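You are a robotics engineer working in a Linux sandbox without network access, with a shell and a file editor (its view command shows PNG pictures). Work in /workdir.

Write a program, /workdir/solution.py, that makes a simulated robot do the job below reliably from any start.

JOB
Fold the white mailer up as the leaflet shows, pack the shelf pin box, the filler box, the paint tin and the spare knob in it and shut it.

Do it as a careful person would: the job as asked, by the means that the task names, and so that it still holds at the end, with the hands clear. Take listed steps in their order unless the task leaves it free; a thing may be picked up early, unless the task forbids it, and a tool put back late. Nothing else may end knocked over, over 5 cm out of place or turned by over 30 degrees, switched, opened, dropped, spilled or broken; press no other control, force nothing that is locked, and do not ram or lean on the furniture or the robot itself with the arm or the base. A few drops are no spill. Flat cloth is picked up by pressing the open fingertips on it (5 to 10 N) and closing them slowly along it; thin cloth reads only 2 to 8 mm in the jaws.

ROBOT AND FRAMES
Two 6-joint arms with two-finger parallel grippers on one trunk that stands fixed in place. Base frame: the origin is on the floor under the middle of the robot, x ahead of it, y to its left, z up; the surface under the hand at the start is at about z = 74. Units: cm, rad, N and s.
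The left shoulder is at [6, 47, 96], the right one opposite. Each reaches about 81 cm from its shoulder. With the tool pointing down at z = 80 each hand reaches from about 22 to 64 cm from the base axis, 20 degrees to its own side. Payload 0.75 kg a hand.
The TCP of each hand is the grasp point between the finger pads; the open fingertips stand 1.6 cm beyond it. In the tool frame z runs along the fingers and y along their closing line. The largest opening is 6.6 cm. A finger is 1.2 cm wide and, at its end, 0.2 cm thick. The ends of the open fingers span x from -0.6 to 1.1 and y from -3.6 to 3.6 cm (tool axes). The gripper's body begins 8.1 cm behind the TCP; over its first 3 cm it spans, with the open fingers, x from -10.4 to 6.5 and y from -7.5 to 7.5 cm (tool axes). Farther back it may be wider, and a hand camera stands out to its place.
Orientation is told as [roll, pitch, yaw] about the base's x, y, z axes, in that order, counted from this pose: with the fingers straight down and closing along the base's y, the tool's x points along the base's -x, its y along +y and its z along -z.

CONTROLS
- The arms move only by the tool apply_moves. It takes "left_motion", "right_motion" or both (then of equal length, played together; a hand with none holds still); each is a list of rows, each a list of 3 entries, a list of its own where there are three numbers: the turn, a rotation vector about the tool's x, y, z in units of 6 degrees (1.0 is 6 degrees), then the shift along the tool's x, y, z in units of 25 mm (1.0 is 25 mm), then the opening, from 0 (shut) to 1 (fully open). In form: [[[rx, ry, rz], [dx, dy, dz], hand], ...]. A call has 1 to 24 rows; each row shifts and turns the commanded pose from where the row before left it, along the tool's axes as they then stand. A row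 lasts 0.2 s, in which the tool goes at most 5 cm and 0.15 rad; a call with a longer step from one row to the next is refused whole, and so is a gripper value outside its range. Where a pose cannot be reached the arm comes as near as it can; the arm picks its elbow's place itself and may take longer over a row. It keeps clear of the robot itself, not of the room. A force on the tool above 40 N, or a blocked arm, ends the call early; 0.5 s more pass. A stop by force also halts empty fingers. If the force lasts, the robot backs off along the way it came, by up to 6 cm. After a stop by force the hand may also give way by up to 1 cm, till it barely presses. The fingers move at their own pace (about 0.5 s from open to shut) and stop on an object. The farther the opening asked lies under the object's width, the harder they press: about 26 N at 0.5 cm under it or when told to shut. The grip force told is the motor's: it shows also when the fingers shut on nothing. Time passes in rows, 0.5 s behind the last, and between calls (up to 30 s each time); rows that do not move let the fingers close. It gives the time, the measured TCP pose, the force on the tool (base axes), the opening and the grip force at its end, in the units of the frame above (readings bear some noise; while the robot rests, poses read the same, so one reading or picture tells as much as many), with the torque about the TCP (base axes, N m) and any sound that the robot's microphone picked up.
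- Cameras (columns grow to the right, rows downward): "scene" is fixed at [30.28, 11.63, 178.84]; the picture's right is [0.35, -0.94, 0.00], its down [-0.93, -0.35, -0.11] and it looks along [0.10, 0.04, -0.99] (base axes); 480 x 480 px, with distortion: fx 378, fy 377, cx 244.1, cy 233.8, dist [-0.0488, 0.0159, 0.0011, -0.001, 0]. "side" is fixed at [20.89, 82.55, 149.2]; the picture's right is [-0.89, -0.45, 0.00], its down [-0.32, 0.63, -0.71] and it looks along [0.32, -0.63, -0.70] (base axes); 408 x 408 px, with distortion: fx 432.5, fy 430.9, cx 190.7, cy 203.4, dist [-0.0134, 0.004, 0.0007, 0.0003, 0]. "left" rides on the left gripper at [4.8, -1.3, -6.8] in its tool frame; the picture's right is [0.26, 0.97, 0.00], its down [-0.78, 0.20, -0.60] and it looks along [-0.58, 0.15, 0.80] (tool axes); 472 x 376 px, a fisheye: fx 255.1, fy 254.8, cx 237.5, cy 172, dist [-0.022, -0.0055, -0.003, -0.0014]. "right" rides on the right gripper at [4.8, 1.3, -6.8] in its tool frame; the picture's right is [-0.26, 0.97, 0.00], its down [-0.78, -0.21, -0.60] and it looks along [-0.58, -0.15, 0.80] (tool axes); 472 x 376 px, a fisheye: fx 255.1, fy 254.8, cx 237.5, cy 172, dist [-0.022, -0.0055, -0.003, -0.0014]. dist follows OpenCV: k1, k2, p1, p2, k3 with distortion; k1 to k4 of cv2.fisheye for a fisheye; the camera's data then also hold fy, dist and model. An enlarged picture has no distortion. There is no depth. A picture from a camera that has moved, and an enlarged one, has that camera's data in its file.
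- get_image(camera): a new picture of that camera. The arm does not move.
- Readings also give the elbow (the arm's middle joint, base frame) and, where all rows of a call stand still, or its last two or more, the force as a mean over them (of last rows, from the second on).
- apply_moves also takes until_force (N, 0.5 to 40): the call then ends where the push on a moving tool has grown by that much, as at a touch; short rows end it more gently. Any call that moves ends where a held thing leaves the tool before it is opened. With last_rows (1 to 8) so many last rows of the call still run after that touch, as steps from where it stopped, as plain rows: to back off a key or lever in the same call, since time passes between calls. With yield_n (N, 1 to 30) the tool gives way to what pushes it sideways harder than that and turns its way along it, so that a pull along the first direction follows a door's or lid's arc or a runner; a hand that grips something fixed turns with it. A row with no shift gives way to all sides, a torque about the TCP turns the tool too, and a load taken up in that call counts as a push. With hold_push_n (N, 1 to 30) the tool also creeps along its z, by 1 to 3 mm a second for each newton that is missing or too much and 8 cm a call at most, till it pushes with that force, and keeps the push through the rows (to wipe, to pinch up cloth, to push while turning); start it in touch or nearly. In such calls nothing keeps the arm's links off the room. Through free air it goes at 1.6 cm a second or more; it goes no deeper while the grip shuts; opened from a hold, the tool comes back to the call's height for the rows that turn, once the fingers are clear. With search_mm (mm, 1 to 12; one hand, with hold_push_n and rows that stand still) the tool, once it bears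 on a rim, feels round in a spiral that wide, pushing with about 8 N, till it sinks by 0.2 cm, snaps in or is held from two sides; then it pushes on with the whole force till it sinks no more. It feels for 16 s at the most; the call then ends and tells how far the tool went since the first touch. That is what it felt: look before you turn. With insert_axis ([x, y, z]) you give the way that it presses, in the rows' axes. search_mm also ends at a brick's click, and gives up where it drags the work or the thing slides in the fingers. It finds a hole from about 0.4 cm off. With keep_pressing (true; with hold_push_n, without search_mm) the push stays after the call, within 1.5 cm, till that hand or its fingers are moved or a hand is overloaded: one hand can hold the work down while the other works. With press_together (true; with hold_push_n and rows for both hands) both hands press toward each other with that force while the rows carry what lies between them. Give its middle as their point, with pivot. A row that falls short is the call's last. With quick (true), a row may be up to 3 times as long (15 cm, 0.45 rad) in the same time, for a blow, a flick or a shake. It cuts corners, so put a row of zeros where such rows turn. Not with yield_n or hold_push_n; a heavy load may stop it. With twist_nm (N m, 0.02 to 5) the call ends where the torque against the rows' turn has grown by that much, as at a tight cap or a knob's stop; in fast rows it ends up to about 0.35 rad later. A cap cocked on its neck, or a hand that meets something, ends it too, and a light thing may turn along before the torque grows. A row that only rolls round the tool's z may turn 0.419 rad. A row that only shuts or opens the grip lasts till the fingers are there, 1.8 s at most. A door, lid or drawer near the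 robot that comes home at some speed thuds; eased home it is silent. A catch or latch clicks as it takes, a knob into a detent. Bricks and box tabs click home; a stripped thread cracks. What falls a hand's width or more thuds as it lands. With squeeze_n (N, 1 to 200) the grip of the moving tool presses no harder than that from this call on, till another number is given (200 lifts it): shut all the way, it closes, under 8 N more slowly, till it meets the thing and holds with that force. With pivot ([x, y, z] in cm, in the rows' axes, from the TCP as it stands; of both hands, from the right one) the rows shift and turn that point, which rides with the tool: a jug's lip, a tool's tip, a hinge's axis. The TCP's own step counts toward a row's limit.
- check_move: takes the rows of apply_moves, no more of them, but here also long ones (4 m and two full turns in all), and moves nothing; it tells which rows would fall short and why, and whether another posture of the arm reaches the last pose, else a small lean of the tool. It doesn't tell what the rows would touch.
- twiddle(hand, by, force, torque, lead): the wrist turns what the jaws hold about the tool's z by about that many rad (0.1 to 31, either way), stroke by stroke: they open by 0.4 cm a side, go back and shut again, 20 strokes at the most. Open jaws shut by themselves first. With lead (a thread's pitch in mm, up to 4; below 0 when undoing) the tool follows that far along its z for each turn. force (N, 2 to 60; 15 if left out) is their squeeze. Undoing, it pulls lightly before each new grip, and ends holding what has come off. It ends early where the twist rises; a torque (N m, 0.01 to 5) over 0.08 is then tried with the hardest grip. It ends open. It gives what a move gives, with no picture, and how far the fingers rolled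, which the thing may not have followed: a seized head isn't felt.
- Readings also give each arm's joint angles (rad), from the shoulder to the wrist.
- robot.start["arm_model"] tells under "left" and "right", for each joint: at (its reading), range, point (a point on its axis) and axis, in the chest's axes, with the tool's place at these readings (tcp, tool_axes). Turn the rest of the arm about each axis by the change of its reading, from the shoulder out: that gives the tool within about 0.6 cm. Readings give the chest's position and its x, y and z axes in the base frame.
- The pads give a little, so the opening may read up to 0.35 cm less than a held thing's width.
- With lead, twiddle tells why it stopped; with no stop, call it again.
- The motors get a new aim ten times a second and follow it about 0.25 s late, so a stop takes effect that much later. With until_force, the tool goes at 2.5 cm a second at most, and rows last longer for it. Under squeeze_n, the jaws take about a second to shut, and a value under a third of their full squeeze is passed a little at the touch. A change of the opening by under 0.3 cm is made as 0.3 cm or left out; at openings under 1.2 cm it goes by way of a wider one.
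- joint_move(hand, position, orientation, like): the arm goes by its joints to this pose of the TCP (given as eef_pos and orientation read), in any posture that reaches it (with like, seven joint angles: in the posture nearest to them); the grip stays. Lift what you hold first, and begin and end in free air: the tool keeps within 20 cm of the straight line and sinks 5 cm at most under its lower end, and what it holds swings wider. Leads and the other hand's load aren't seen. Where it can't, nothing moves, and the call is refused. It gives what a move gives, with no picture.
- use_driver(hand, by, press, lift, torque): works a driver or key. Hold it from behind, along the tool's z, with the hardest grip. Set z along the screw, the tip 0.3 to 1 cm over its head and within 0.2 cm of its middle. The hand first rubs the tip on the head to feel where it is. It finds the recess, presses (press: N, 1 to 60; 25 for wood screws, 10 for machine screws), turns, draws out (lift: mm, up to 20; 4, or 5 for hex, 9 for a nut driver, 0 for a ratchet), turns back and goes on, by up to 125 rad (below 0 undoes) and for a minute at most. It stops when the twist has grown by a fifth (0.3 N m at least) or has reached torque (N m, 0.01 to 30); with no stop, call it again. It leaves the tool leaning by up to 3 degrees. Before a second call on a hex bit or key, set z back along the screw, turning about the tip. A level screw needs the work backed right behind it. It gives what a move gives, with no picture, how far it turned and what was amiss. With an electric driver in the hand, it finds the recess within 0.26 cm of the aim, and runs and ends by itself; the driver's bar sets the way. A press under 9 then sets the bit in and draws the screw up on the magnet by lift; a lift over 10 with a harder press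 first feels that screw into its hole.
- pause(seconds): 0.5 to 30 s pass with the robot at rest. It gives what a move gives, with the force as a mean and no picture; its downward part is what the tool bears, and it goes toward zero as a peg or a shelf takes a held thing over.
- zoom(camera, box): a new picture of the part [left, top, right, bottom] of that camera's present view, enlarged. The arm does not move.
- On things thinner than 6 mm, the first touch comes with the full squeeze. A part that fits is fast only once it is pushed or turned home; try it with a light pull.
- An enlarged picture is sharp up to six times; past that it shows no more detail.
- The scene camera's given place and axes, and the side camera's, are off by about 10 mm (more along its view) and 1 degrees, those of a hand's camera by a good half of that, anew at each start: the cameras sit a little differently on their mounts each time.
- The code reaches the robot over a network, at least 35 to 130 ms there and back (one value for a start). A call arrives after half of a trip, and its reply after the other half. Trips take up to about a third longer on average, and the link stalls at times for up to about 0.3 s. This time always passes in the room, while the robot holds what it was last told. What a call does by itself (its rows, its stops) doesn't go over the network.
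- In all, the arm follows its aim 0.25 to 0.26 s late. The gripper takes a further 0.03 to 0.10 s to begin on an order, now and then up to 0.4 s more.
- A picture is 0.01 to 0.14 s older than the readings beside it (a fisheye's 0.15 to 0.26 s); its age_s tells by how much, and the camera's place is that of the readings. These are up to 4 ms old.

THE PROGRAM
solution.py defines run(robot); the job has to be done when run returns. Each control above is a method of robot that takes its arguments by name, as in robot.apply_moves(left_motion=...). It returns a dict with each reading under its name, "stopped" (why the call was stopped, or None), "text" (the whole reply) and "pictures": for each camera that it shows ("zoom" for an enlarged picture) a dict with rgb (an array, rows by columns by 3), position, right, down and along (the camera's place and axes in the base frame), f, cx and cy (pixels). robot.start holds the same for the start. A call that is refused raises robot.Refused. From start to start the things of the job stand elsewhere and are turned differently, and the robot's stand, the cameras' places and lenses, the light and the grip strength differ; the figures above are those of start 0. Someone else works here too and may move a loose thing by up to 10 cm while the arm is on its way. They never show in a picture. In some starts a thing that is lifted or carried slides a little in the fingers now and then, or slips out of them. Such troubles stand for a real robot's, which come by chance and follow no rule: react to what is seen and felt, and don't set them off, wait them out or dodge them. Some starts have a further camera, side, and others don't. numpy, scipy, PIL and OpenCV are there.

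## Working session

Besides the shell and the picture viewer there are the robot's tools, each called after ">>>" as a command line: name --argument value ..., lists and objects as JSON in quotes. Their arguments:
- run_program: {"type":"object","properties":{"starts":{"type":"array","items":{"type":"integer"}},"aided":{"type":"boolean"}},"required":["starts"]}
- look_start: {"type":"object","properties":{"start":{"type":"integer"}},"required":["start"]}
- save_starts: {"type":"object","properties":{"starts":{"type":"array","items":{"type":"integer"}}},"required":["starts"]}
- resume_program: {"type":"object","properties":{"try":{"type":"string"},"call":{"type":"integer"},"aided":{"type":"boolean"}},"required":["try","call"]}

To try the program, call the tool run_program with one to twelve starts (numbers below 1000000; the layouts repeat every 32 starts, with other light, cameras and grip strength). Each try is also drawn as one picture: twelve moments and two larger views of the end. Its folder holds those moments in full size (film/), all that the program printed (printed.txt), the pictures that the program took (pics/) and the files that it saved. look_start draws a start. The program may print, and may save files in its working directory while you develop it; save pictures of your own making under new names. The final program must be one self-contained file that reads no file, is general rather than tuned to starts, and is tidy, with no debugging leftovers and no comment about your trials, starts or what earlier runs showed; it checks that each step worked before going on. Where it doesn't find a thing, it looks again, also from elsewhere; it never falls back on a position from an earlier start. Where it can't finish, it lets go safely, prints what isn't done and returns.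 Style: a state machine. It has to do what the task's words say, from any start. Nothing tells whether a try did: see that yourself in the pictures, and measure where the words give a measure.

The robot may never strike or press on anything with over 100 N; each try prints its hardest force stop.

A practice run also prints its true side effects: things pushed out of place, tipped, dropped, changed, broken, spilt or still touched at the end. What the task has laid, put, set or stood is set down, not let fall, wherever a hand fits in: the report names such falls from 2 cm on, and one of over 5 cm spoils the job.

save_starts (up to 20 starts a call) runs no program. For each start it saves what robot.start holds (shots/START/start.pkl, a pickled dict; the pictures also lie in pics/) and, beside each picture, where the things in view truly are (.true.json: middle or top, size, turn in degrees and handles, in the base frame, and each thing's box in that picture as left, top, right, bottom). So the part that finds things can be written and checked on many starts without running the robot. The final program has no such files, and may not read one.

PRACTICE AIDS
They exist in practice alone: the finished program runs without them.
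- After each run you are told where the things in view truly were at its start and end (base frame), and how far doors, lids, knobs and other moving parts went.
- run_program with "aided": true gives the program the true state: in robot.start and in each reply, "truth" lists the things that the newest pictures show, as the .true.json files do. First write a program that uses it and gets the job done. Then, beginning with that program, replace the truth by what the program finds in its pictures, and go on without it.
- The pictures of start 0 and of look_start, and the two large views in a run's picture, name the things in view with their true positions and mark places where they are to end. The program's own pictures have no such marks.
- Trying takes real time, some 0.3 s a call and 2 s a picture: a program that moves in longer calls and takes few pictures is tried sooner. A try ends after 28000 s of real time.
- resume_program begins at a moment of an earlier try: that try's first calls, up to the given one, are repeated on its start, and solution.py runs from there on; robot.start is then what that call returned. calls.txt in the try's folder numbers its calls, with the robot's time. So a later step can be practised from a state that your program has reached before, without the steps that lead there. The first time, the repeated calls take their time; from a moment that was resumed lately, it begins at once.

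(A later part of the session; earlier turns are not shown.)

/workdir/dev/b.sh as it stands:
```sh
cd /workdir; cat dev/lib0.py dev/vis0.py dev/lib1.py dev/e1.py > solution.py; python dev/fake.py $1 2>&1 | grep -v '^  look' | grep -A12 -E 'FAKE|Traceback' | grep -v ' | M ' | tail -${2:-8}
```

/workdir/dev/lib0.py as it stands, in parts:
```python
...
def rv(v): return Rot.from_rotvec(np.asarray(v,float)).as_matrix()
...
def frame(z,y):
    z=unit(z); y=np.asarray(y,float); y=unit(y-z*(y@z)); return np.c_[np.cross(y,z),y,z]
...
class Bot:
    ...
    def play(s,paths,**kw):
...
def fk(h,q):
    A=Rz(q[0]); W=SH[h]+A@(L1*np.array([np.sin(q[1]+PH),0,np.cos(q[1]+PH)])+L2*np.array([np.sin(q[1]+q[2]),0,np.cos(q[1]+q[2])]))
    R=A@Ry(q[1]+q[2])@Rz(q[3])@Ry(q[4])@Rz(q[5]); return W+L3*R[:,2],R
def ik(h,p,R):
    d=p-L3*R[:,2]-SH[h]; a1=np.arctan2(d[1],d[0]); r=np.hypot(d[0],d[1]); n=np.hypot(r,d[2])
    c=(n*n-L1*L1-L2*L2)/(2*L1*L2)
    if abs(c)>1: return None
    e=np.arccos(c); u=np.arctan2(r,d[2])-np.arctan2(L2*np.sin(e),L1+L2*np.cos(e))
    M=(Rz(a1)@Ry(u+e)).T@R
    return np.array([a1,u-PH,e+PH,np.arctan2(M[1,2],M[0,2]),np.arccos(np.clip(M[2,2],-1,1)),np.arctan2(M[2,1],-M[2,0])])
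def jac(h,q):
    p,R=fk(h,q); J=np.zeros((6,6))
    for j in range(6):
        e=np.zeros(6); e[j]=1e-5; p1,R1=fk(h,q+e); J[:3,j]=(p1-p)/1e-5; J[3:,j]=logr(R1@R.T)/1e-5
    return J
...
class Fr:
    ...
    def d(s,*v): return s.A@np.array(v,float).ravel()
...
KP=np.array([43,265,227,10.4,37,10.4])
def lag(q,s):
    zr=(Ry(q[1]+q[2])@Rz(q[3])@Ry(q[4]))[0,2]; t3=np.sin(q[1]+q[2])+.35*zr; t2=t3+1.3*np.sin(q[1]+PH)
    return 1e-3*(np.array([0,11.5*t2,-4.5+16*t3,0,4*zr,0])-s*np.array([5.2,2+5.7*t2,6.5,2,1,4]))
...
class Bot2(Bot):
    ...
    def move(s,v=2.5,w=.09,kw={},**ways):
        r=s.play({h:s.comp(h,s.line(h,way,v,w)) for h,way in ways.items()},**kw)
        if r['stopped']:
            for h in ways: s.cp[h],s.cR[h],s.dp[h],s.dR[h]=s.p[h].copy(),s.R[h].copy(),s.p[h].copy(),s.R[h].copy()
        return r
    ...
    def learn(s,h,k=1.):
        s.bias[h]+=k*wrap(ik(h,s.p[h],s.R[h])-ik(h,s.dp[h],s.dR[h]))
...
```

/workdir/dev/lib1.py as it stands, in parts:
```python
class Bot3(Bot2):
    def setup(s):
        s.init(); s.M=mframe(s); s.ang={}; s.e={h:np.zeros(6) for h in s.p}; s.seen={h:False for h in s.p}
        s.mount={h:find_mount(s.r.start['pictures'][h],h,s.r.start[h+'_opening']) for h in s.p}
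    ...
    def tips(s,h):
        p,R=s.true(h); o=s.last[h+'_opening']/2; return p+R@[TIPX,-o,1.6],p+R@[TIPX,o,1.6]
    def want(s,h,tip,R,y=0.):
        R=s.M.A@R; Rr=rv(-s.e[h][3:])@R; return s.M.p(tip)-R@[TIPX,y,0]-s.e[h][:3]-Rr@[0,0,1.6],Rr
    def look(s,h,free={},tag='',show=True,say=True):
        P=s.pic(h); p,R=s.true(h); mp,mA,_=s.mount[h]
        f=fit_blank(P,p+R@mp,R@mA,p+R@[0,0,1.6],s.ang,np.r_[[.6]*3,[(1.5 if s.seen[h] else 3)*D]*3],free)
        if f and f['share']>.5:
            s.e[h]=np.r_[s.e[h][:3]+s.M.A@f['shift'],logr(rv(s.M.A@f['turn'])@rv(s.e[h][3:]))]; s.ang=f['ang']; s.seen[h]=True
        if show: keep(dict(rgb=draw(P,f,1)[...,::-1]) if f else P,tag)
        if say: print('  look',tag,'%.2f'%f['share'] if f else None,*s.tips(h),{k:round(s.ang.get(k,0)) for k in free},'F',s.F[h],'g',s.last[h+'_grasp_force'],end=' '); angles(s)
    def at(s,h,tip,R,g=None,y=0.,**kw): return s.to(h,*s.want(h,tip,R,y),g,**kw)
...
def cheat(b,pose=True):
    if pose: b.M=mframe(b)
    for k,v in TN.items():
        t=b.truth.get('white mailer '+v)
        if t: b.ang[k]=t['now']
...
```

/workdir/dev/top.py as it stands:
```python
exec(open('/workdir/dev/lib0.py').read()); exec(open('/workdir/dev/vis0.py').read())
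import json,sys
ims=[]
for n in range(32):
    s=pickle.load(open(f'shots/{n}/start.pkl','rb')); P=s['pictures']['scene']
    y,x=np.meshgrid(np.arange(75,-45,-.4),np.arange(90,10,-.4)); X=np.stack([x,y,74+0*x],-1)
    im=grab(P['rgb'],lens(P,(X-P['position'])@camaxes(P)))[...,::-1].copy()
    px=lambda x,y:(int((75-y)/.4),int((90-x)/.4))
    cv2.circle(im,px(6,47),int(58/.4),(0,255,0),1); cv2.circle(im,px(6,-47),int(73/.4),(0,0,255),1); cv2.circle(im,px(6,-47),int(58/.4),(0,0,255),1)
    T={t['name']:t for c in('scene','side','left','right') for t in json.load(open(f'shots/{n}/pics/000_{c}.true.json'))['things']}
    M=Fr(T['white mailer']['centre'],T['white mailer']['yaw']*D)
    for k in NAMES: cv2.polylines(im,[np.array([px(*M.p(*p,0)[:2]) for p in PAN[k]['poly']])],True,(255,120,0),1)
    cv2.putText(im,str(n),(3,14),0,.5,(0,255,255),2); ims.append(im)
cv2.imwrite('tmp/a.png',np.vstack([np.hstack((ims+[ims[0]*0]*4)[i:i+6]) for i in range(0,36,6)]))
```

View /workdir/tmp/a.png

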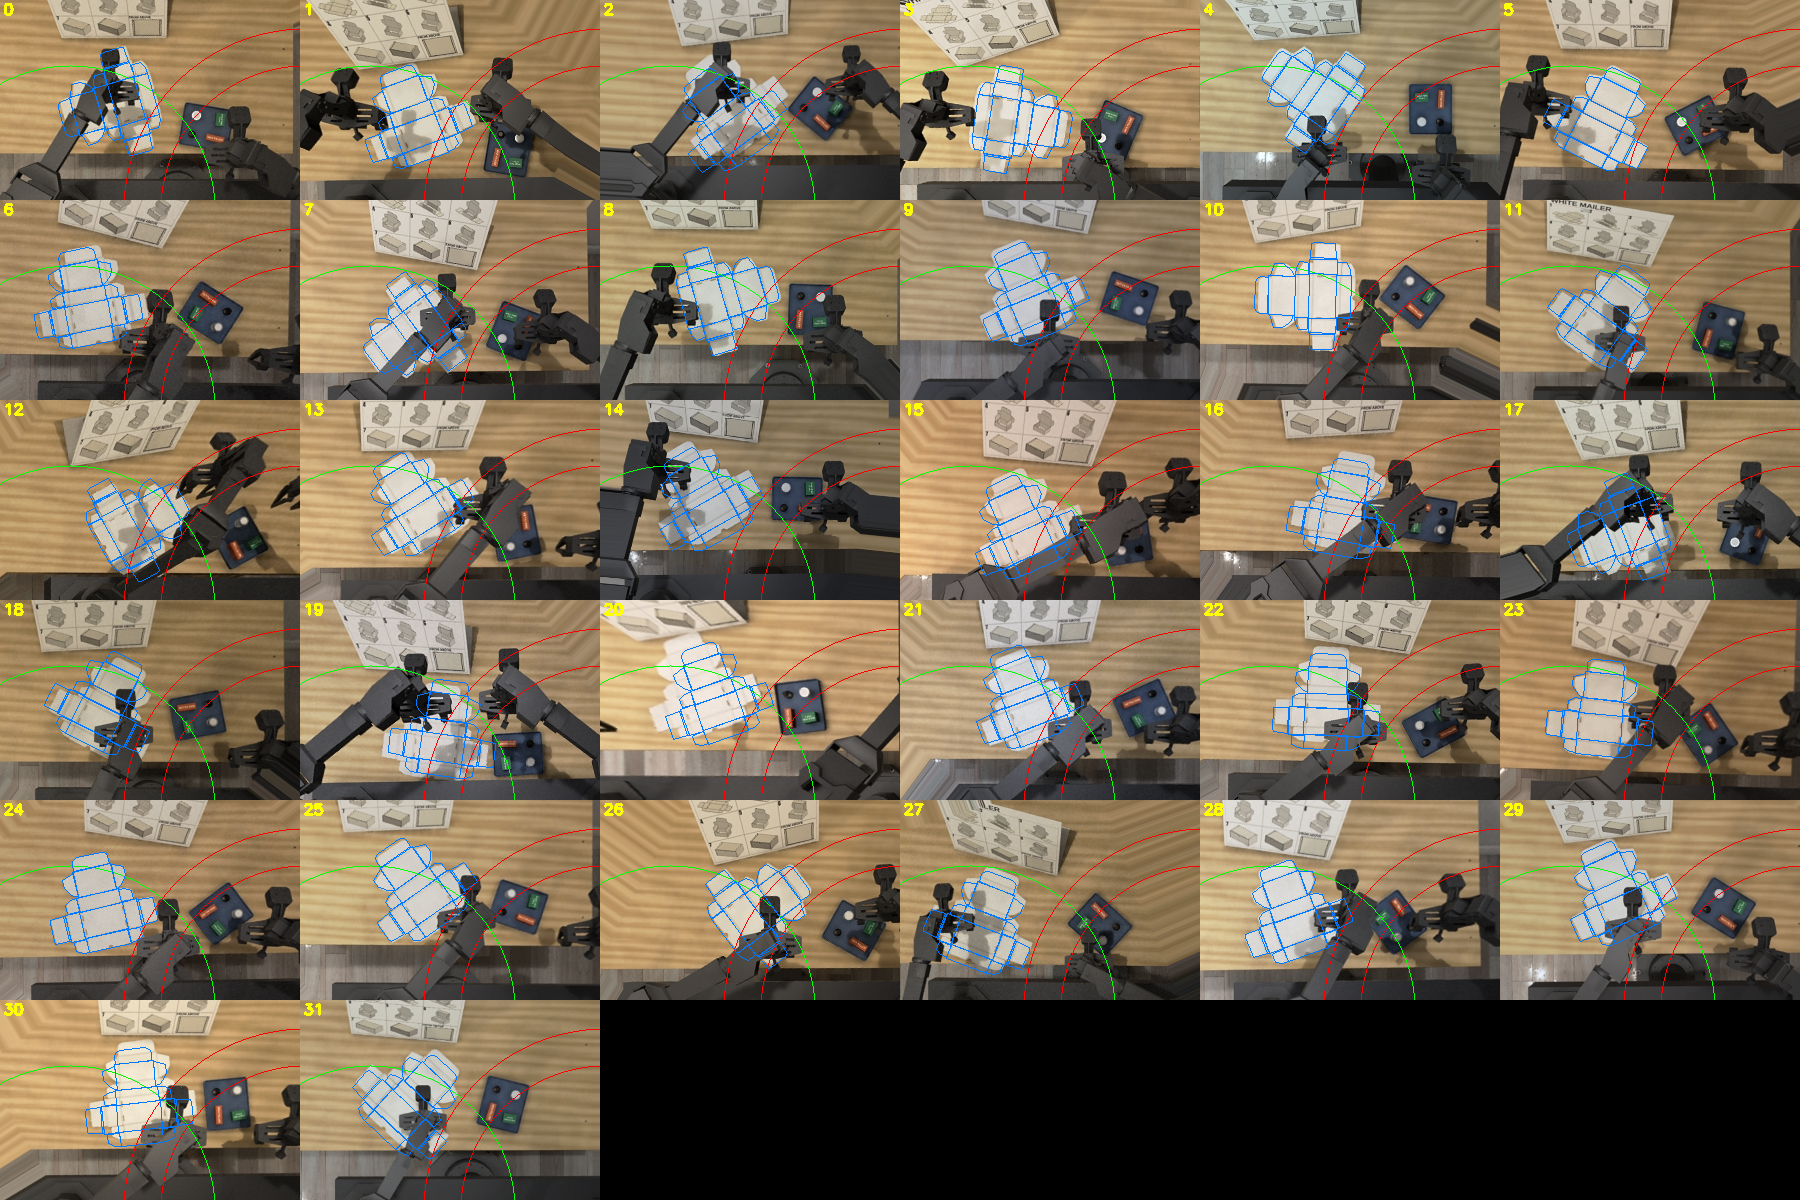

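```bash
cd /workdir
cat > dev/e1.py <<'EOF'
def run(robot):
    b=Bot3(robot); b.setup(); h='left'
    for i,(a,sq,pu,ya) in enumerate([(1.6,8,10,-4.85),(2.6,4,10,-4.85),(2.6,8,10,-4.85),(1.6,8,10,-6.5),(2.6,8,10,-6.5)]):
        cheat(b); x=-4; w0=b.ang['front']; o=min(3.3,(ya+11.5)/2)
        R=frame([0,np.sin(a*D),-np.cos(a*D)],[0,1,0]); A=np.array([x,ya,.3])
        b.glide(h,*b.want(h,A+[0,0,3],R,o),o/3.3); b.learn(h)
        if i==0: b.look(h,show=False,say=False)
        b.at(h,A+[0,0,1.2],R,None,o); b.learn(h); b.look(h,show=False,say=False)
        b.push[h]=np.array([0,0,-pu]); b.at(h,A,R,None,o,v=.3); print('a',a,'sq',sq,'ya',ya)
        def rep(t):
            cheat(b,False); b.look(h,show=False,say=False); B,A=b.tips(h)
            print('  t %s B %s A %s F %.0f g %.1f op %.2f wall %.1f edge z %.2f'%(t,B[1:],A[1:],b.F[h][2],b.last['left_grasp_force'],b.last['left_opening'],b.ang['front'],.15+5.8*np.sin(b.ang['front']*D)))
        rep('press')
        b.move(kw=dict(squeeze_n=sq),left=[(None,None,.4)]*5); rep('shut'); o=b.last['left_opening']/2
        p,R=b.dp[h].copy(),b.dR[h].copy(); C=b.M.p(x,-5.4,.15)-b.e[h][:3]; d0=b.dirn[h].copy(); q0=ik(h,p,R)
        for t in(.7,1.4,2.1,2.8,4,6,9,12):
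            T=rv(b.M.d(-t*D,0,0)); q=ik(h,C+T@(p-C),T@R); s=d0.copy(); s[3:]=np.sign(q-q0)[3:]
            qc=q-lag(q,s)-b.bias[h]+jac(h,q)[:3].T@b.push[h]/100/KP; b.play({h:[(*fk(h,qc),.4)]}); b.dp[h],b.dR[h]=fk(h,q); rep(t)
            if b.last['left_opening']<2*o-1: break
        b.push[h]=np.zeros(3); b.move(kw=dict(squeeze_n=200),left=[(b.dp[h]+[0,0,.4],None,1),(None,None,1),(b.dp[h]+[0,0,3],None,1)])
EOF
sh dev/b.sh 29 3
```

```text
FAKE ok 67 calls 25.59999999999994
```

>>> run_program --starts '[29]' --aided true

```text
start 29: the program ran to its end; ended at 107 s after 107 calls; force stops 0; side effects: none; picture: runs/023_start29/film.png
truly, at the start (base frame, cm): white mailer middle [46.4, 25.6, 74.1], turned -66.0 degrees; shelf pin box middle [46.0, -19.1, 75.4], turned 152.0 degrees; white mailer inside top [46.8, 25.8, 74.3], turned -66.0 degrees; filler box middle [39.9, -14.3, 75.3], turned -125.0 degrees; paint tin middle [51.1, -10.9, 75.5], turned 148.0 degrees; spare knob middle [44.9, -6.6, 75.5], turned 148.0 degrees; white mailer front wall middle [38.9, 22.2, 74.1], turned to 0.0 degrees (shut 90.0, open 0.0); white mailer right front ear middle [43.4, 12.3, 74.1], turned to -0.0 degrees (shut 90.0, open 0.0); white mailer right outer wall middle [51.3, 14.9, 74.1], turned to -0.0 degrees (shut 90.0, open 0.0); white mailer left front ear middle [34.5, 32.1, 74.1], turned to -0.0 degrees (shut 90.0, open 0.0); white mailer right wall top middle [52.6, 11.9, 74.1], turned to 0.0 degrees (shut 90.0, open 0.0); white mailer left outer wall middle [41.6, 36.3, 74.1], turned to -0.0 degrees (shut 90.0, open 0.0); white mailer back wall middle [54.0, 29.0, 74.1], turned to -0.0 degrees (shut 90.0, open 0.0); white mailer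 right inner wall middle [53.9, 9.0, 74.1], turned to 0.0 degrees (shut 90.0, open 0.0); white mailer right back ear middle [58.3, 19.1, 74.1], turned to 0.0 degrees (shut 90.0, open 0.0); shallow blue tray middle [45.4, -13.0, 74.7], turned 148.0 degrees
truly, at the end (base frame, cm): white mailer middle [48.1, 24.5, 74.2], turned -65.0 degrees; shelf pin box middle [46.0, -19.1, 75.4], turned 152.0 degrees; white mailer inside top [48.5, 24.6, 74.3], turned -65.0 degrees; filler box middle [39.9, -14.3, 75.3], turned -125.0 degrees; paint tin middle [51.1, -10.9, 75.5], turned 148.0 degrees; spare knob middle [44.9, -6.6, 75.5], turned 148.0 degrees; white mailer front wall middle [40.6, 21.0, 74.2], turned to 0.0 degrees (shut 90.0, open 0.0); white mailer left front ear middle [36.1, 30.8, 74.2], turned to 0.1 degrees (shut 90.0, open 0.0); white mailer left outer wall middle [43.1, 35.1, 74.2], turned to 0.0 degrees (shut 90.0, open 0.0); white mailer left wall top middle [41.8, 38.0, 74.2], turned to -0.0 degrees (shut 90.0, open 0.0); white mailer right front ear middle [45.3, 11.2, 74.2], turned to 0.0 degrees (shut 90.0, open 0.0); white mailer left inner wall middle [40.4, 40.9, 74.2], turned to -0.0 degrees (shut 90.0, open 0.0); white mailer back wall middle [55.7, 28.0, 74.2], turned to -0.0 degrees (shut 90.0, open 0.0); white mailer right outer wall middle [53.1, 13.8, 74.2], turned to 0.0 degrees (shut 90.0, open 0.0); white mailer left back ear middle [50.9, 37.8, 74.2], turned to 0.0 degrees (shut 90.0, open 0.0); white mailer right wall top middle [54.5, 10.9, 74.2], turned to -0.0 degrees (shut 90.0, open 0.0)
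truly, parts that move: white mailer front wall turns from 90 (shut) to 0 (open) degrees: 0 at the start, 0 to 11.7 on the way, 0 at the end; white mailer right front ear turns from 90 (shut) to 0 (open) degrees: -0 at the start, -0 to -0 on the way, 0 at the end; white mailer right outer wall turns from 90 (shut) to 0 (open) degrees: -0 at the start, -0 to 0.1 on the way, 0 at the end; white mailer left front ear turns from 90 (shut) to 0 (open) degrees: -0 at the start, -0 to 0.1 on the way, 0.1 at the end; white mailer right wall top turns from 90 (shut) to 0 (open) degrees: 0 at the start, 0 to 0 on the way, -0 at the end; white mailer left outer wall turns from 90 (shut) to 0 (open) degrees: -0 at the start, -0 to -0 on the way, 0 at the end; white mailer back wall turns from 90 (shut) to 0 (open) degrees: -0 at the start, -0 to -0 on the way, -0 at the end; white mailer right inner wall turns from 90 (shut) to 0 (open) degrees: 0 at the start, 0 to 0 on the way, 0 at the end
B [-11.17   0.19] A [-5.27  0.35] F 25 g 3.8 op 5.90 wall 1.6 edge z 0.31
  t 2.1 B [-11.16   0.26] A [-5.28  0.34] F 25 g 3.1 op 5.88 wall 2.2 edge z 0.37
  t 2.8 B [-11.16   0.36] A [-5.28  0.35] F 25 g 3.4 op 5.88 wall 3.2 edge z 0.47
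  t 4 B [-11.15   0.47] A [-5.27  0.35] F 26 g 3.5 op 5.88 wall 4.2 edge z 0.57
  t 6 B [-11.14   0.67] A [-5.27  0.36] F 25 g 3.5 op 5.88 wall 6.3 edge z 0.79
  t 9 B [-11.11   0.95] A [-5.27  0.36] F 23 g 2.2 op 5.87 wall 8.8 edge z 1.04
  t 12 B [-11.06   1.25] A [-5.27  0.36] F 26 g 2.6 op 5.86 wall 11.2 edge z 1.28
a 2.6 sq 8 ya -4.85
  t press B [-11.77   0.13] A [-5.27  0.35] F 25 g 0.3 op 6.50 wall 0.0 edge z 0.15
  t shut B [-11.15   0.12] A [-5.28  0.34] F 24 g 6.8 op 5.88 wall 0.0 edge z 0.15
  t 0.7 B [-11.16   0.16] A [-5.28  0.35] F 24 g 6.8 op 5.88 wall 0.4 edge z 0.19
  t 1.4 B [-11.16   0.24] A [-5.28  0.35] F 24 g 6.6 op 5.88 wall 1.3 edge z 0.28
  t 2.1 B [-11.16   0.32] A [-5.28  0.35] F 23 g 6.1 op 5.88 wall 1.9 edge z 0.34
  t 2.8 B [-11.16   0.37] A [-5.28  0.35] F 25 g 6.4 op 5.88 wall 2.4 edge z 0.39
  t 4 B [-11.15   0.5 ] A [-5.28  0.36] F 23 g 7.3 op 5.87 wall 3.8 edge z 0.53
  t 6 B [-11.13   0.74] A [-5.28  0.36] F 23 g 7.4 op 5.86 wall 6.1 edge z 0.77
  t 9 B [-11.1   1. ] A [-5.28  0.36] F 24 g 6.8 op 5.85 wall 8.9 edge z 1.05
  t 12 B [-11.04   1.33] A [-5.28  0.36] F 23 g 6.7 op 5.84 wall 11.7 edge z 1.33
a 1.6 sq 8 ya -6.5
  t press B [-11.64   0.21] A [-6.74  0.33] F 24 g 0.1 op 4.90 wall 0.0 edge z 0.15
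  t shut B [-11.16   0.21] A [-6.74  0.34] F 22 g 7.0 op 4.42 wall 0.0 edge z 0.15
  t 0.7 B [-11.16   0.25] A [-6.74  0.35] F 20 g 7.0 op 4.42 wall 0.0 edge z 0.15
  t 1.4 B [-11.16   0.3 ] A [-6.74  0.35] F 18 g 6.6 op 4.42 wall 0.0 edge z 0.15
  t 2.1 B [-10.32   0.36] A [-6.79  0.35] F 17 g 3.6 op 3.53 wall 0.0 edge z 0.15
  t 2.8 B [-9.46  0.37] A [-6.77  0.34] F 14 g 2.3 op 2.69 wall 0.0 edge z 0.15
a 2.6 sq 8 ya -6.5
  t press B [-12.08   0.19] A [-7.18  0.33] F 23 g 0.1 op 4.90 wall 0.0 edge z 0.15
  t shut B [-11.16   0.2 ] A [-7.2   0.34] F 22 g 6.5 op 3.96 wall -0.0 edge z 0.15
  t 0.7 B [-11.16   0.24] A [-7.2   0.34] F 22 g 6.8 op 3.97 wall 0.0 edge z 0.15
  t 1.4 B [-11.16   0.3 ] A [-7.2   0.34] F 19 g 6.7 op 3.97 wall 0.0 edge z 0.15
  t 2.1 B [-11.16   0.32] A [-7.2   0.34] F 20 g 6.9 op 3.96 wall 0.0 edge z 0.15
  t 2.8 B [-10.43   0.36] A [-7.26  0.35] F 14 g 0.2 op 3.17 wall 0.0 edge z 0.15
  t 4 B [-9.88  0.41] A [-7.27  0.34] F 15 g 0.8 op 2.61 wall 0.0 edge z 0.15
```

```bash
cd /workdir && head -22 runs/023_start29/printed.txt
```

```text
a 1.6 sq 8 ya -4.85
  t press B [-11.63   0.2 ] A [-5.12  0.35] F 25 g 0.0 op 6.52 wall 0.0 edge z 0.15
  t shut B [-11.16   0.18] A [-5.12  0.35] F 23 g 7.4 op 6.04 wall 0.0 edge z 0.15
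  t 0.7 B [-11.16   0.23] A [-5.12  0.35] F 22 g 6.7 op 6.04 wall 0.5 edge z 0.20
  t 1.4 B [-11.16   0.3 ] A [-5.13  0.35] F 23 g 7.0 op 6.03 wall 1.4 edge z 0.29
  t 2.1 B [-11.15   0.38] A [-5.12  0.35] F 24 g 6.6 op 6.03 wall 2.1 edge z 0.36
  t 2.8 B [-11.15   0.44] A [-5.12  0.35] F 23 g 7.2 op 6.03 wall 2.7 edge z 0.42
  t 4 B [-11.14   0.58] A [-5.13  0.36] F 23 g 6.2 op 6.02 wall 4.2 edge z 0.57
  t 6 B [-11.12   0.83] A [-5.12  0.35] F 23 g 6.8 op 6.01 wall 6.5 edge z 0.81
  t 9 B [-9.68  0.88] A [-5.3   0.36] F 17 g 0.1 op 4.41 wall 0.3 edge z 0.18
a 2.6 sq 4 ya -4.85
  t press B [-11.72   0.1 ] A [-5.27  0.34] F 28 g 0.0 op 6.46 wall 0.3 edge z 0.18
  t shut B [-11.16   0.09] A [-5.27  0.34] F 26 g 3.4 op 5.90 wall 0.4 edge z 0.19
  t 0.7 B [-11.16   0.13] A [-5.27  0.34] F 26 g 3.1 op 5.90 wall 0.8 edge z 0.23
  t 1.4 B [-11.17   0.19] A [-5.27  0.35] F 25 g 3.8 op 5.90 wall 1.6 edge z 0.31
  t 2.1 B [-11.16   0.26] A [-5.28  0.34] F 25 g 3.1 op 5.88 wall 2.2 edge z 0.37
  t 2.8 B [-11.16   0.36] A [-5.28  0.35] F 25 g 3.4 op 5.88 wall 3.2 edge z 0.47
  t 4 B [-11.15   0.47] A [-5.27  0.35] F 26 g 3.5 op 5.88 wall 4.2 edge z 0.57
  t 6 B [-11.14   0.67] A [-5.27  0.36] F 25 g 3.5 op 5.88 wall 6.3 edge z 0.79
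  t 9 B [-11.11   0.95] A [-5.27  0.36] F 23 g 2.2 op 5.87 wall 8.8 edge z 1.04
  t 12 B [-11.06   1.25] A [-5.27  0.36] F 26 g 2.6 op 5.86 wall 11.2 edge z 1.28
a 2.6 sq 8 ya -4.85
```

```bash
cd /workdir && ls && cat dev/lib0.py
```

```text
dev
pics
runs
shots
solution.py
start0
tmp
import numpy as np, cv2, pickle, time
from scipy.spatial.transform import Rotation as Rot
np.set_printoptions(precision=2,suppress=True,linewidth=200)
R0=np.diag([-1.,1.,-1.])
def rv(v): return Rot.from_rotvec(np.asarray(v,float)).as_matrix()
def logr(R): return Rot.from_matrix(R).as_rotvec()
def rpy(o): return Rot.from_euler('xyz',o).as_matrix()@R0
def to_rpy(R): return Rot.from_matrix(R@R0.T).as_euler('xyz')
def Rz(a): return rv([0,0,a])
def unit(v): v=np.asarray(v,float); return v/np.linalg.norm(v)
def frame(z,y):
    z=unit(z); y=np.asarray(y,float); y=unit(y-z*(y@z)); return np.c_[np.cross(y,z),y,z]
D=np.pi/180
class Bot:
    def __init__(s,robot):
        s.r=robot; s.last=robot.start; s.n=0; s.truth={}
        s.take(robot.start)
        s.cp={h:s.p[h].copy() for h in s.p}; s.cR={h:s.R[h].copy() for h in s.p}
        s.g={h:min(1,robot.start[h+'_opening']/6.59) for h in s.p}
    def take(s,r):
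        s.last=r
        if 'left_eef_pos' in r:
            s.p={h:np.array(r[h+'_eef_pos']) for h in('left','right')}
            s.R={h:rpy(r[h+'_orientation']) for h in('left','right')}
            s.F={h:np.array(r[h+'_wrist_force']) for h in('left','right')}
            s.q={h:np.array(r[h+'_joint angles']) for h in('left','right')}
        for t in r.get('truth',[]): s.truth[t['name']]=t
    def path(s,h,way,v=3.0,w=0.12):
        p,R,g=s.cp[h],s.cR[h],s.g[h]; out=[]
        for wp in way:
            p1=p if wp[0] is None else np.asarray(wp[0],float); R1=R if wp[1] is None else wp[1]; g1=g if len(wp)<3 or wp[2] is None else wp[2]
            r=logr(R.T@R1); n=max(1,int(np.ceil(max(np.linalg.norm(p1-p)/v,np.linalg.norm(r)/w)-1e-6)))
            for k in range(1,n+1): out.append((p+(p1-p)*k/n,R@rv(r*k/n),g+(g1-g)*k/n))
            p,R,g=p1,R1,g1
        return out
    def play(s,paths,**kw):
        n=max(len(v) for v in paths.values())
        paths={h:v+[v[-1]]*(n-len(v)) for h,v in paths.items()}
        cut={h:[] for h in paths}
        for i in range(n):
            prev={h:(v[i-1] if i else (s.cp[h],s.cR[h],0)) for h,v in paths.items()}
            m=int(max(max(np.linalg.norm(v[i][0]-prev[h][0])/4.9,np.linalg.norm(logr(prev[h][1].T@v[i][1]))/.147) for h,v in paths.items()))+1
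            for h,v in paths.items():
                p,R,_=prev[h]; cut[h]+=[(p+(v[i][0]-p)*k/m,R@rv(logr(R.T@v[i][1])*k/m),v[i][2]) for k in range(1,m+1)]
        paths=cut; n=max(len(v) for v in paths.values())
        for i in range(0,n,24):
            a={}
            for h,v in paths.items():
                rows=[]
                for p,R,g in v[i:i+24]:
                    rows.append([list(map(float,logr(s.cR[h].T@R)/(6*D))),list(map(float,s.cR[h].T@(p-s.cp[h])/2.5)),float(np.clip(g,0,1))])
                    s.cp[h],s.cR[h],s.g[h]=p,R,g
                a[h+'_motion']=rows
            r=s.r.apply_moves(**a,**kw); s.n+=1; s.take(r)
            if r['stopped']: print('STOP',r['stopped']); break
        return r
    def go(s,h,p=None,R=None,g=None,v=3.0,w=0.12,**kw):
        return s.play({h:s.path(h,[(p,R,g)],v,w)},**kw)
    def show(s,h,tag=''):
        print(tag,h,'p',s.p[h],'err',s.p[h]-s.cp[h],'rerr',logr(s.R[h]@s.cR[h].T)/D,'F',s.F[h],'op',s.last.get(h+'_opening'),'t',s.last.get('time'))
    def pic(s,cam,name=None,box=None):
        r=s.r.get_image(camera=cam) if box is None else s.r.zoom(camera=cam,box=[int(b) for b in box]); s.n+=1
        for t in r.get('truth',[]): s.truth[t['name']]=t
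        P=r['pictures'][cam if box is None else 'zoom']
        if name: cv2.imwrite(name+'.png',P['rgb'][...,::-1])
        return P
SH={'left':np.array([6,47,96.]),'right':np.array([6,-47,96.])}
SG={'left':np.array([-1,1,1,-1,1,-1.]),'right':np.ones(6)}
L1=np.hypot(5.955,30); PH=np.arctan2(5.955,30); L2=30.; L3=19.98
def Ry(a): return rv([0,a,0])
def joints(h,read): return np.asarray(read)[[0,1,3,4,5,6]]*SG[h]
def fk(h,q):
    A=Rz(q[0]); W=SH[h]+A@(L1*np.array([np.sin(q[1]+PH),0,np.cos(q[1]+PH)])+L2*np.array([np.sin(q[1]+q[2]),0,np.cos(q[1]+q[2])]))
    R=A@Ry(q[1]+q[2])@Rz(q[3])@Ry(q[4])@Rz(q[5]); return W+L3*R[:,2],R
def ik(h,p,R):
    d=p-L3*R[:,2]-SH[h]; a1=np.arctan2(d[1],d[0]); r=np.hypot(d[0],d[1]); n=np.hypot(r,d[2])
    c=(n*n-L1*L1-L2*L2)/(2*L1*L2)
    if abs(c)>1: return None
    e=np.arccos(c); u=np.arctan2(r,d[2])-np.arctan2(L2*np.sin(e),L1+L2*np.cos(e))
    M=(Rz(a1)@Ry(u+e)).T@R
    return np.array([a1,u-PH,e+PH,np.arctan2(M[1,2],M[0,2]),np.arccos(np.clip(M[2,2],-1,1)),np.arctan2(M[2,1],-M[2,0])])
def jac(h,q):
    p,R=fk(h,q); J=np.zeros((6,6))
    for j in range(6):
        e=np.zeros(6); e[j]=1e-5; p1,R1=fk(h,q+e); J[:3,j]=(p1-p)/1e-5; J[3:,j]=logr(R1@R.T)/1e-5
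    return J
def proj(P,X):
    X=np.asarray(X,float).reshape(-1,3)-P['position']; x,y,z=X@P['right'],X@P['down'],X@P['along']
    m=P.get('model'); k=P.get('dist')
    if m=='fisheye':
        r=np.hypot(x,y)+1e-9; t=np.arctan2(r,z); t2=t*t; sc=t*(1+t2*(k[0]+t2*(k[1]+t2*(k[2]+t2*k[3]))))/r; u,v=x*sc,y*sc
    else:
        u,v=x/z,y/z
        if m=='radial':
            r2=u*u+v*v; g=1+r2*(k[0]+r2*(k[1]+r2*k[4])); u,v=u*g+2*k[2]*u*v+k[3]*(r2+2*u*u),v*g+k[2]*(r2+2*v*v)+2*k[3]*u*v
    return np.c_[P['cx']+P['f']*u,P['cy']+P.get('fy',P['f'])*v]
def boxat(P,X,half):
    u,v=proj(P,X)[0]; H,W=P['rgb'].shape[:2]; u=np.clip(u,half,W-half); v=np.clip(v,half,H-half); return [u-half,v-half,u+half,v+half]
class Fr:
    def __init__(s,c,yaw): s.c=np.array([c[0],c[1],74.0]); s.A=Rz(yaw)
    def p(s,*v): return s.c+s.A@np.array(v,float).ravel()
    def d(s,*v): return s.A@np.array(v,float).ravel()
    def inv(s,p): return s.A.T@(p-s.c)
def mframe(b):
    t=b.truth['white mailer']; ax=b.truth.get('white mailer front wall')
    return Fr(t['centre'],t['yaw']*D)
def tcp(tip,R,g=0,side=0): return tip-R@np.array([0,side*g*3.3,1.6])
def tipof(b,h,side=0): return b.p[h]+b.R[h]@np.array([0,side*b.last.get(h+'_opening',b.g[h]*6.6)/2,1.6])
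SHORT={'front wall':'F','back wall':'B','lid':'lid','tuck flap':'tuck'}
def angles(b,tag=''):
    o=[]
    for t in b.last.get('truth',[]):
        n=t['name']
        if n=='white mailer': o.insert(0,'M %s %s tilt %s'%(t['centre'],t['yaw'],t['tilt']))
        if 'now' in t:
            n=n[13:]; o+=['%s=%.0f'%(SHORT.get(n,''.join(w[0] for w in n.split())),t['now'])]*(abs(t['now'])>.9)
    print(tag,'|',' '.join(o[:1]+sorted(o[1:])))
def settle(b,h,p,R,g=None,n=3,tol=0.15,v=3.,w=.12):
    b.go(h,p,R,g,v=v,w=w)
    for i in range(n):
        e=p-b.p[h]
        if np.linalg.norm(e)<tol: break
        b.go(h,b.cp[h]+e,None)
IMS=[]
def keep(P,tag=''):
    im=cv2.resize(P['rgb'][...,::-1],(400,int(400*P['rgb'].shape[0]/P['rgb'].shape[1]))); im=np.vstack([im,np.zeros((400-im.shape[0],400,3),np.uint8)])
    cv2.putText(im,'%d %s'%(len(IMS),tag),(3,14),0,.5,(0,0,255),1); IMS.append(im)
    cv2.imwrite('m.png',np.vstack([np.hstack((IMS+[IMS[0]*0]*3)[i:i+4]) for i in range(0,len(IMS),4)]))
def sync(b,h,p,R):
    r=b.r.joint_move(hand=h,position=[float(x) for x in p],orientation=[float(x) for x in to_rpy(R)]); b.take(r); b.cp[h]=np.array(p,float); b.cR[h]=R
KP=np.array([43,265,227,10.4,37,10.4])
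def lag(q,s):
    zr=(Ry(q[1]+q[2])@Rz(q[3])@Ry(q[4]))[0,2]; t3=np.sin(q[1]+q[2])+.35*zr; t2=t3+1.3*np.sin(q[1]+PH)
    return 1e-3*(np.array([0,11.5*t2,-4.5+16*t3,0,4*zr,0])-s*np.array([5.2,2+5.7*t2,6.5,2,1,4]))
def wrap(a): return (a+np.pi)%(2*np.pi)-np.pi
class Bot2(Bot):
    """des: wanted pose; the command leads it by the modelled lag"""
    def __init__(s,robot,state=None):
        super().__init__(robot)
        s.dp={h:s.p[h].copy() for h in s.p}; s.dR={h:s.R[h].copy() for h in s.p}
        s.dirn={h:np.zeros(6) for h in s.p}; s.bias={h:np.zeros(6) for h in s.p}; s.push={h:np.zeros(3) for h in s.p}
    def sync(s,h,p,R):
        sync(s,h,p,R); s.dp[h],s.dR[h]=s.p[h].copy(),s.R[h].copy(); s.dirn[h]=np.zeros(6)
    def line(s,h,way,v,w):
        p,R,g=s.dp[h],s.dR[h],s.g[h]; out=[]
        for wp in way:
            p1=p if wp[0] is None else np.asarray(wp[0],float); R1=R if wp[1] is None else wp[1]; g1=g if len(wp)<3 or wp[2] is None else wp[2]
            r=logr(R.T@R1); n=max(1,int(np.ceil(max(np.linalg.norm(p1-p)/v,np.linalg.norm(r)/w)-1e-6)))
            for k in range(1,n+1): out.append((p+(p1-p)*k/n,R@rv(r*k/n),g+(g1-g)*k/n))
            p,R,g=p1,R1,g1
        return out
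    def comp(s,h,path):
        q0=ik(h,s.dp[h],s.dR[h]); out=[]
        for p,R,g in path:
            q=ik(h,p,R)
            if q is None: raise RuntimeError('out of reach %s %s'%(h,p))
            d=wrap(q-q0); s.dirn[h]=np.clip(s.dirn[h]+d/.001,-1,1); q0=q
            qc=q-lag(q,s.dirn[h])-s.bias[h]
            if s.push[h].any(): qc=qc+jac(h,q)[:3].T@s.push[h]/100/KP
            out.append((*fk(h,qc),g))
        s.dp[h],s.dR[h]=path[-1][:2]
        return out
    def move(s,v=2.5,w=.09,kw={},**ways):
        r=s.play({h:s.comp(h,s.line(h,way,v,w)) for h,way in ways.items()},**kw)
        if r['stopped']:
            for h in ways: s.cp[h],s.cR[h],s.dp[h],s.dR[h]=s.p[h].copy(),s.R[h].copy(),s.p[h].copy(),s.R[h].copy()
        return r
    def to(s,h,p=None,R=None,g=None,v=2.5,w=.09,**kw): return s.move(v,w,kw,**{h:[(p,R,g)]})
    def learn(s,h,k=1.):
        s.bias[h]+=k*wrap(ik(h,s.p[h],s.R[h])-ik(h,s.dp[h],s.dR[h]))
    def fix(s,h):
        p,R=s.dp[h],s.dR[h]; s.learn(h,.7); s.dp[h],s.dR[h]=s.p[h].copy(),s.R[h].copy(); s.to(h,p,R)
    def err(s,h): return s.p[h]-s.dp[h]
def _init(s):
    for h in s.p: s.sync(h,s.p[h]+[0,0,1.],s.R[h])
Bot2.init=_init
def _glide(s,h,p,R,g=None,v=4.,w=.12):
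    q0=ik(h,s.dp[h],s.dR[h]); q1=ik(h,p,R); g0=s.g[h]; g=g0 if g is None else g; n=1
    while True:
        P=[fk(h,q0+(q1-q0)*k/n) for k in range(n+1)]
        if all(np.linalg.norm(a[0]-b[0])<v and np.linalg.norm(logr(a[1].T@b[1]))<w for a,b in zip(P,P[1:])): break
        n+=1
    return s.move(v*1.01,w*1.01,{},**{h:[(*x,g0+(g-g0)*(k+1)/n) for k,x in enumerate(P[1:])]})
Bot2.glide=_glide
```

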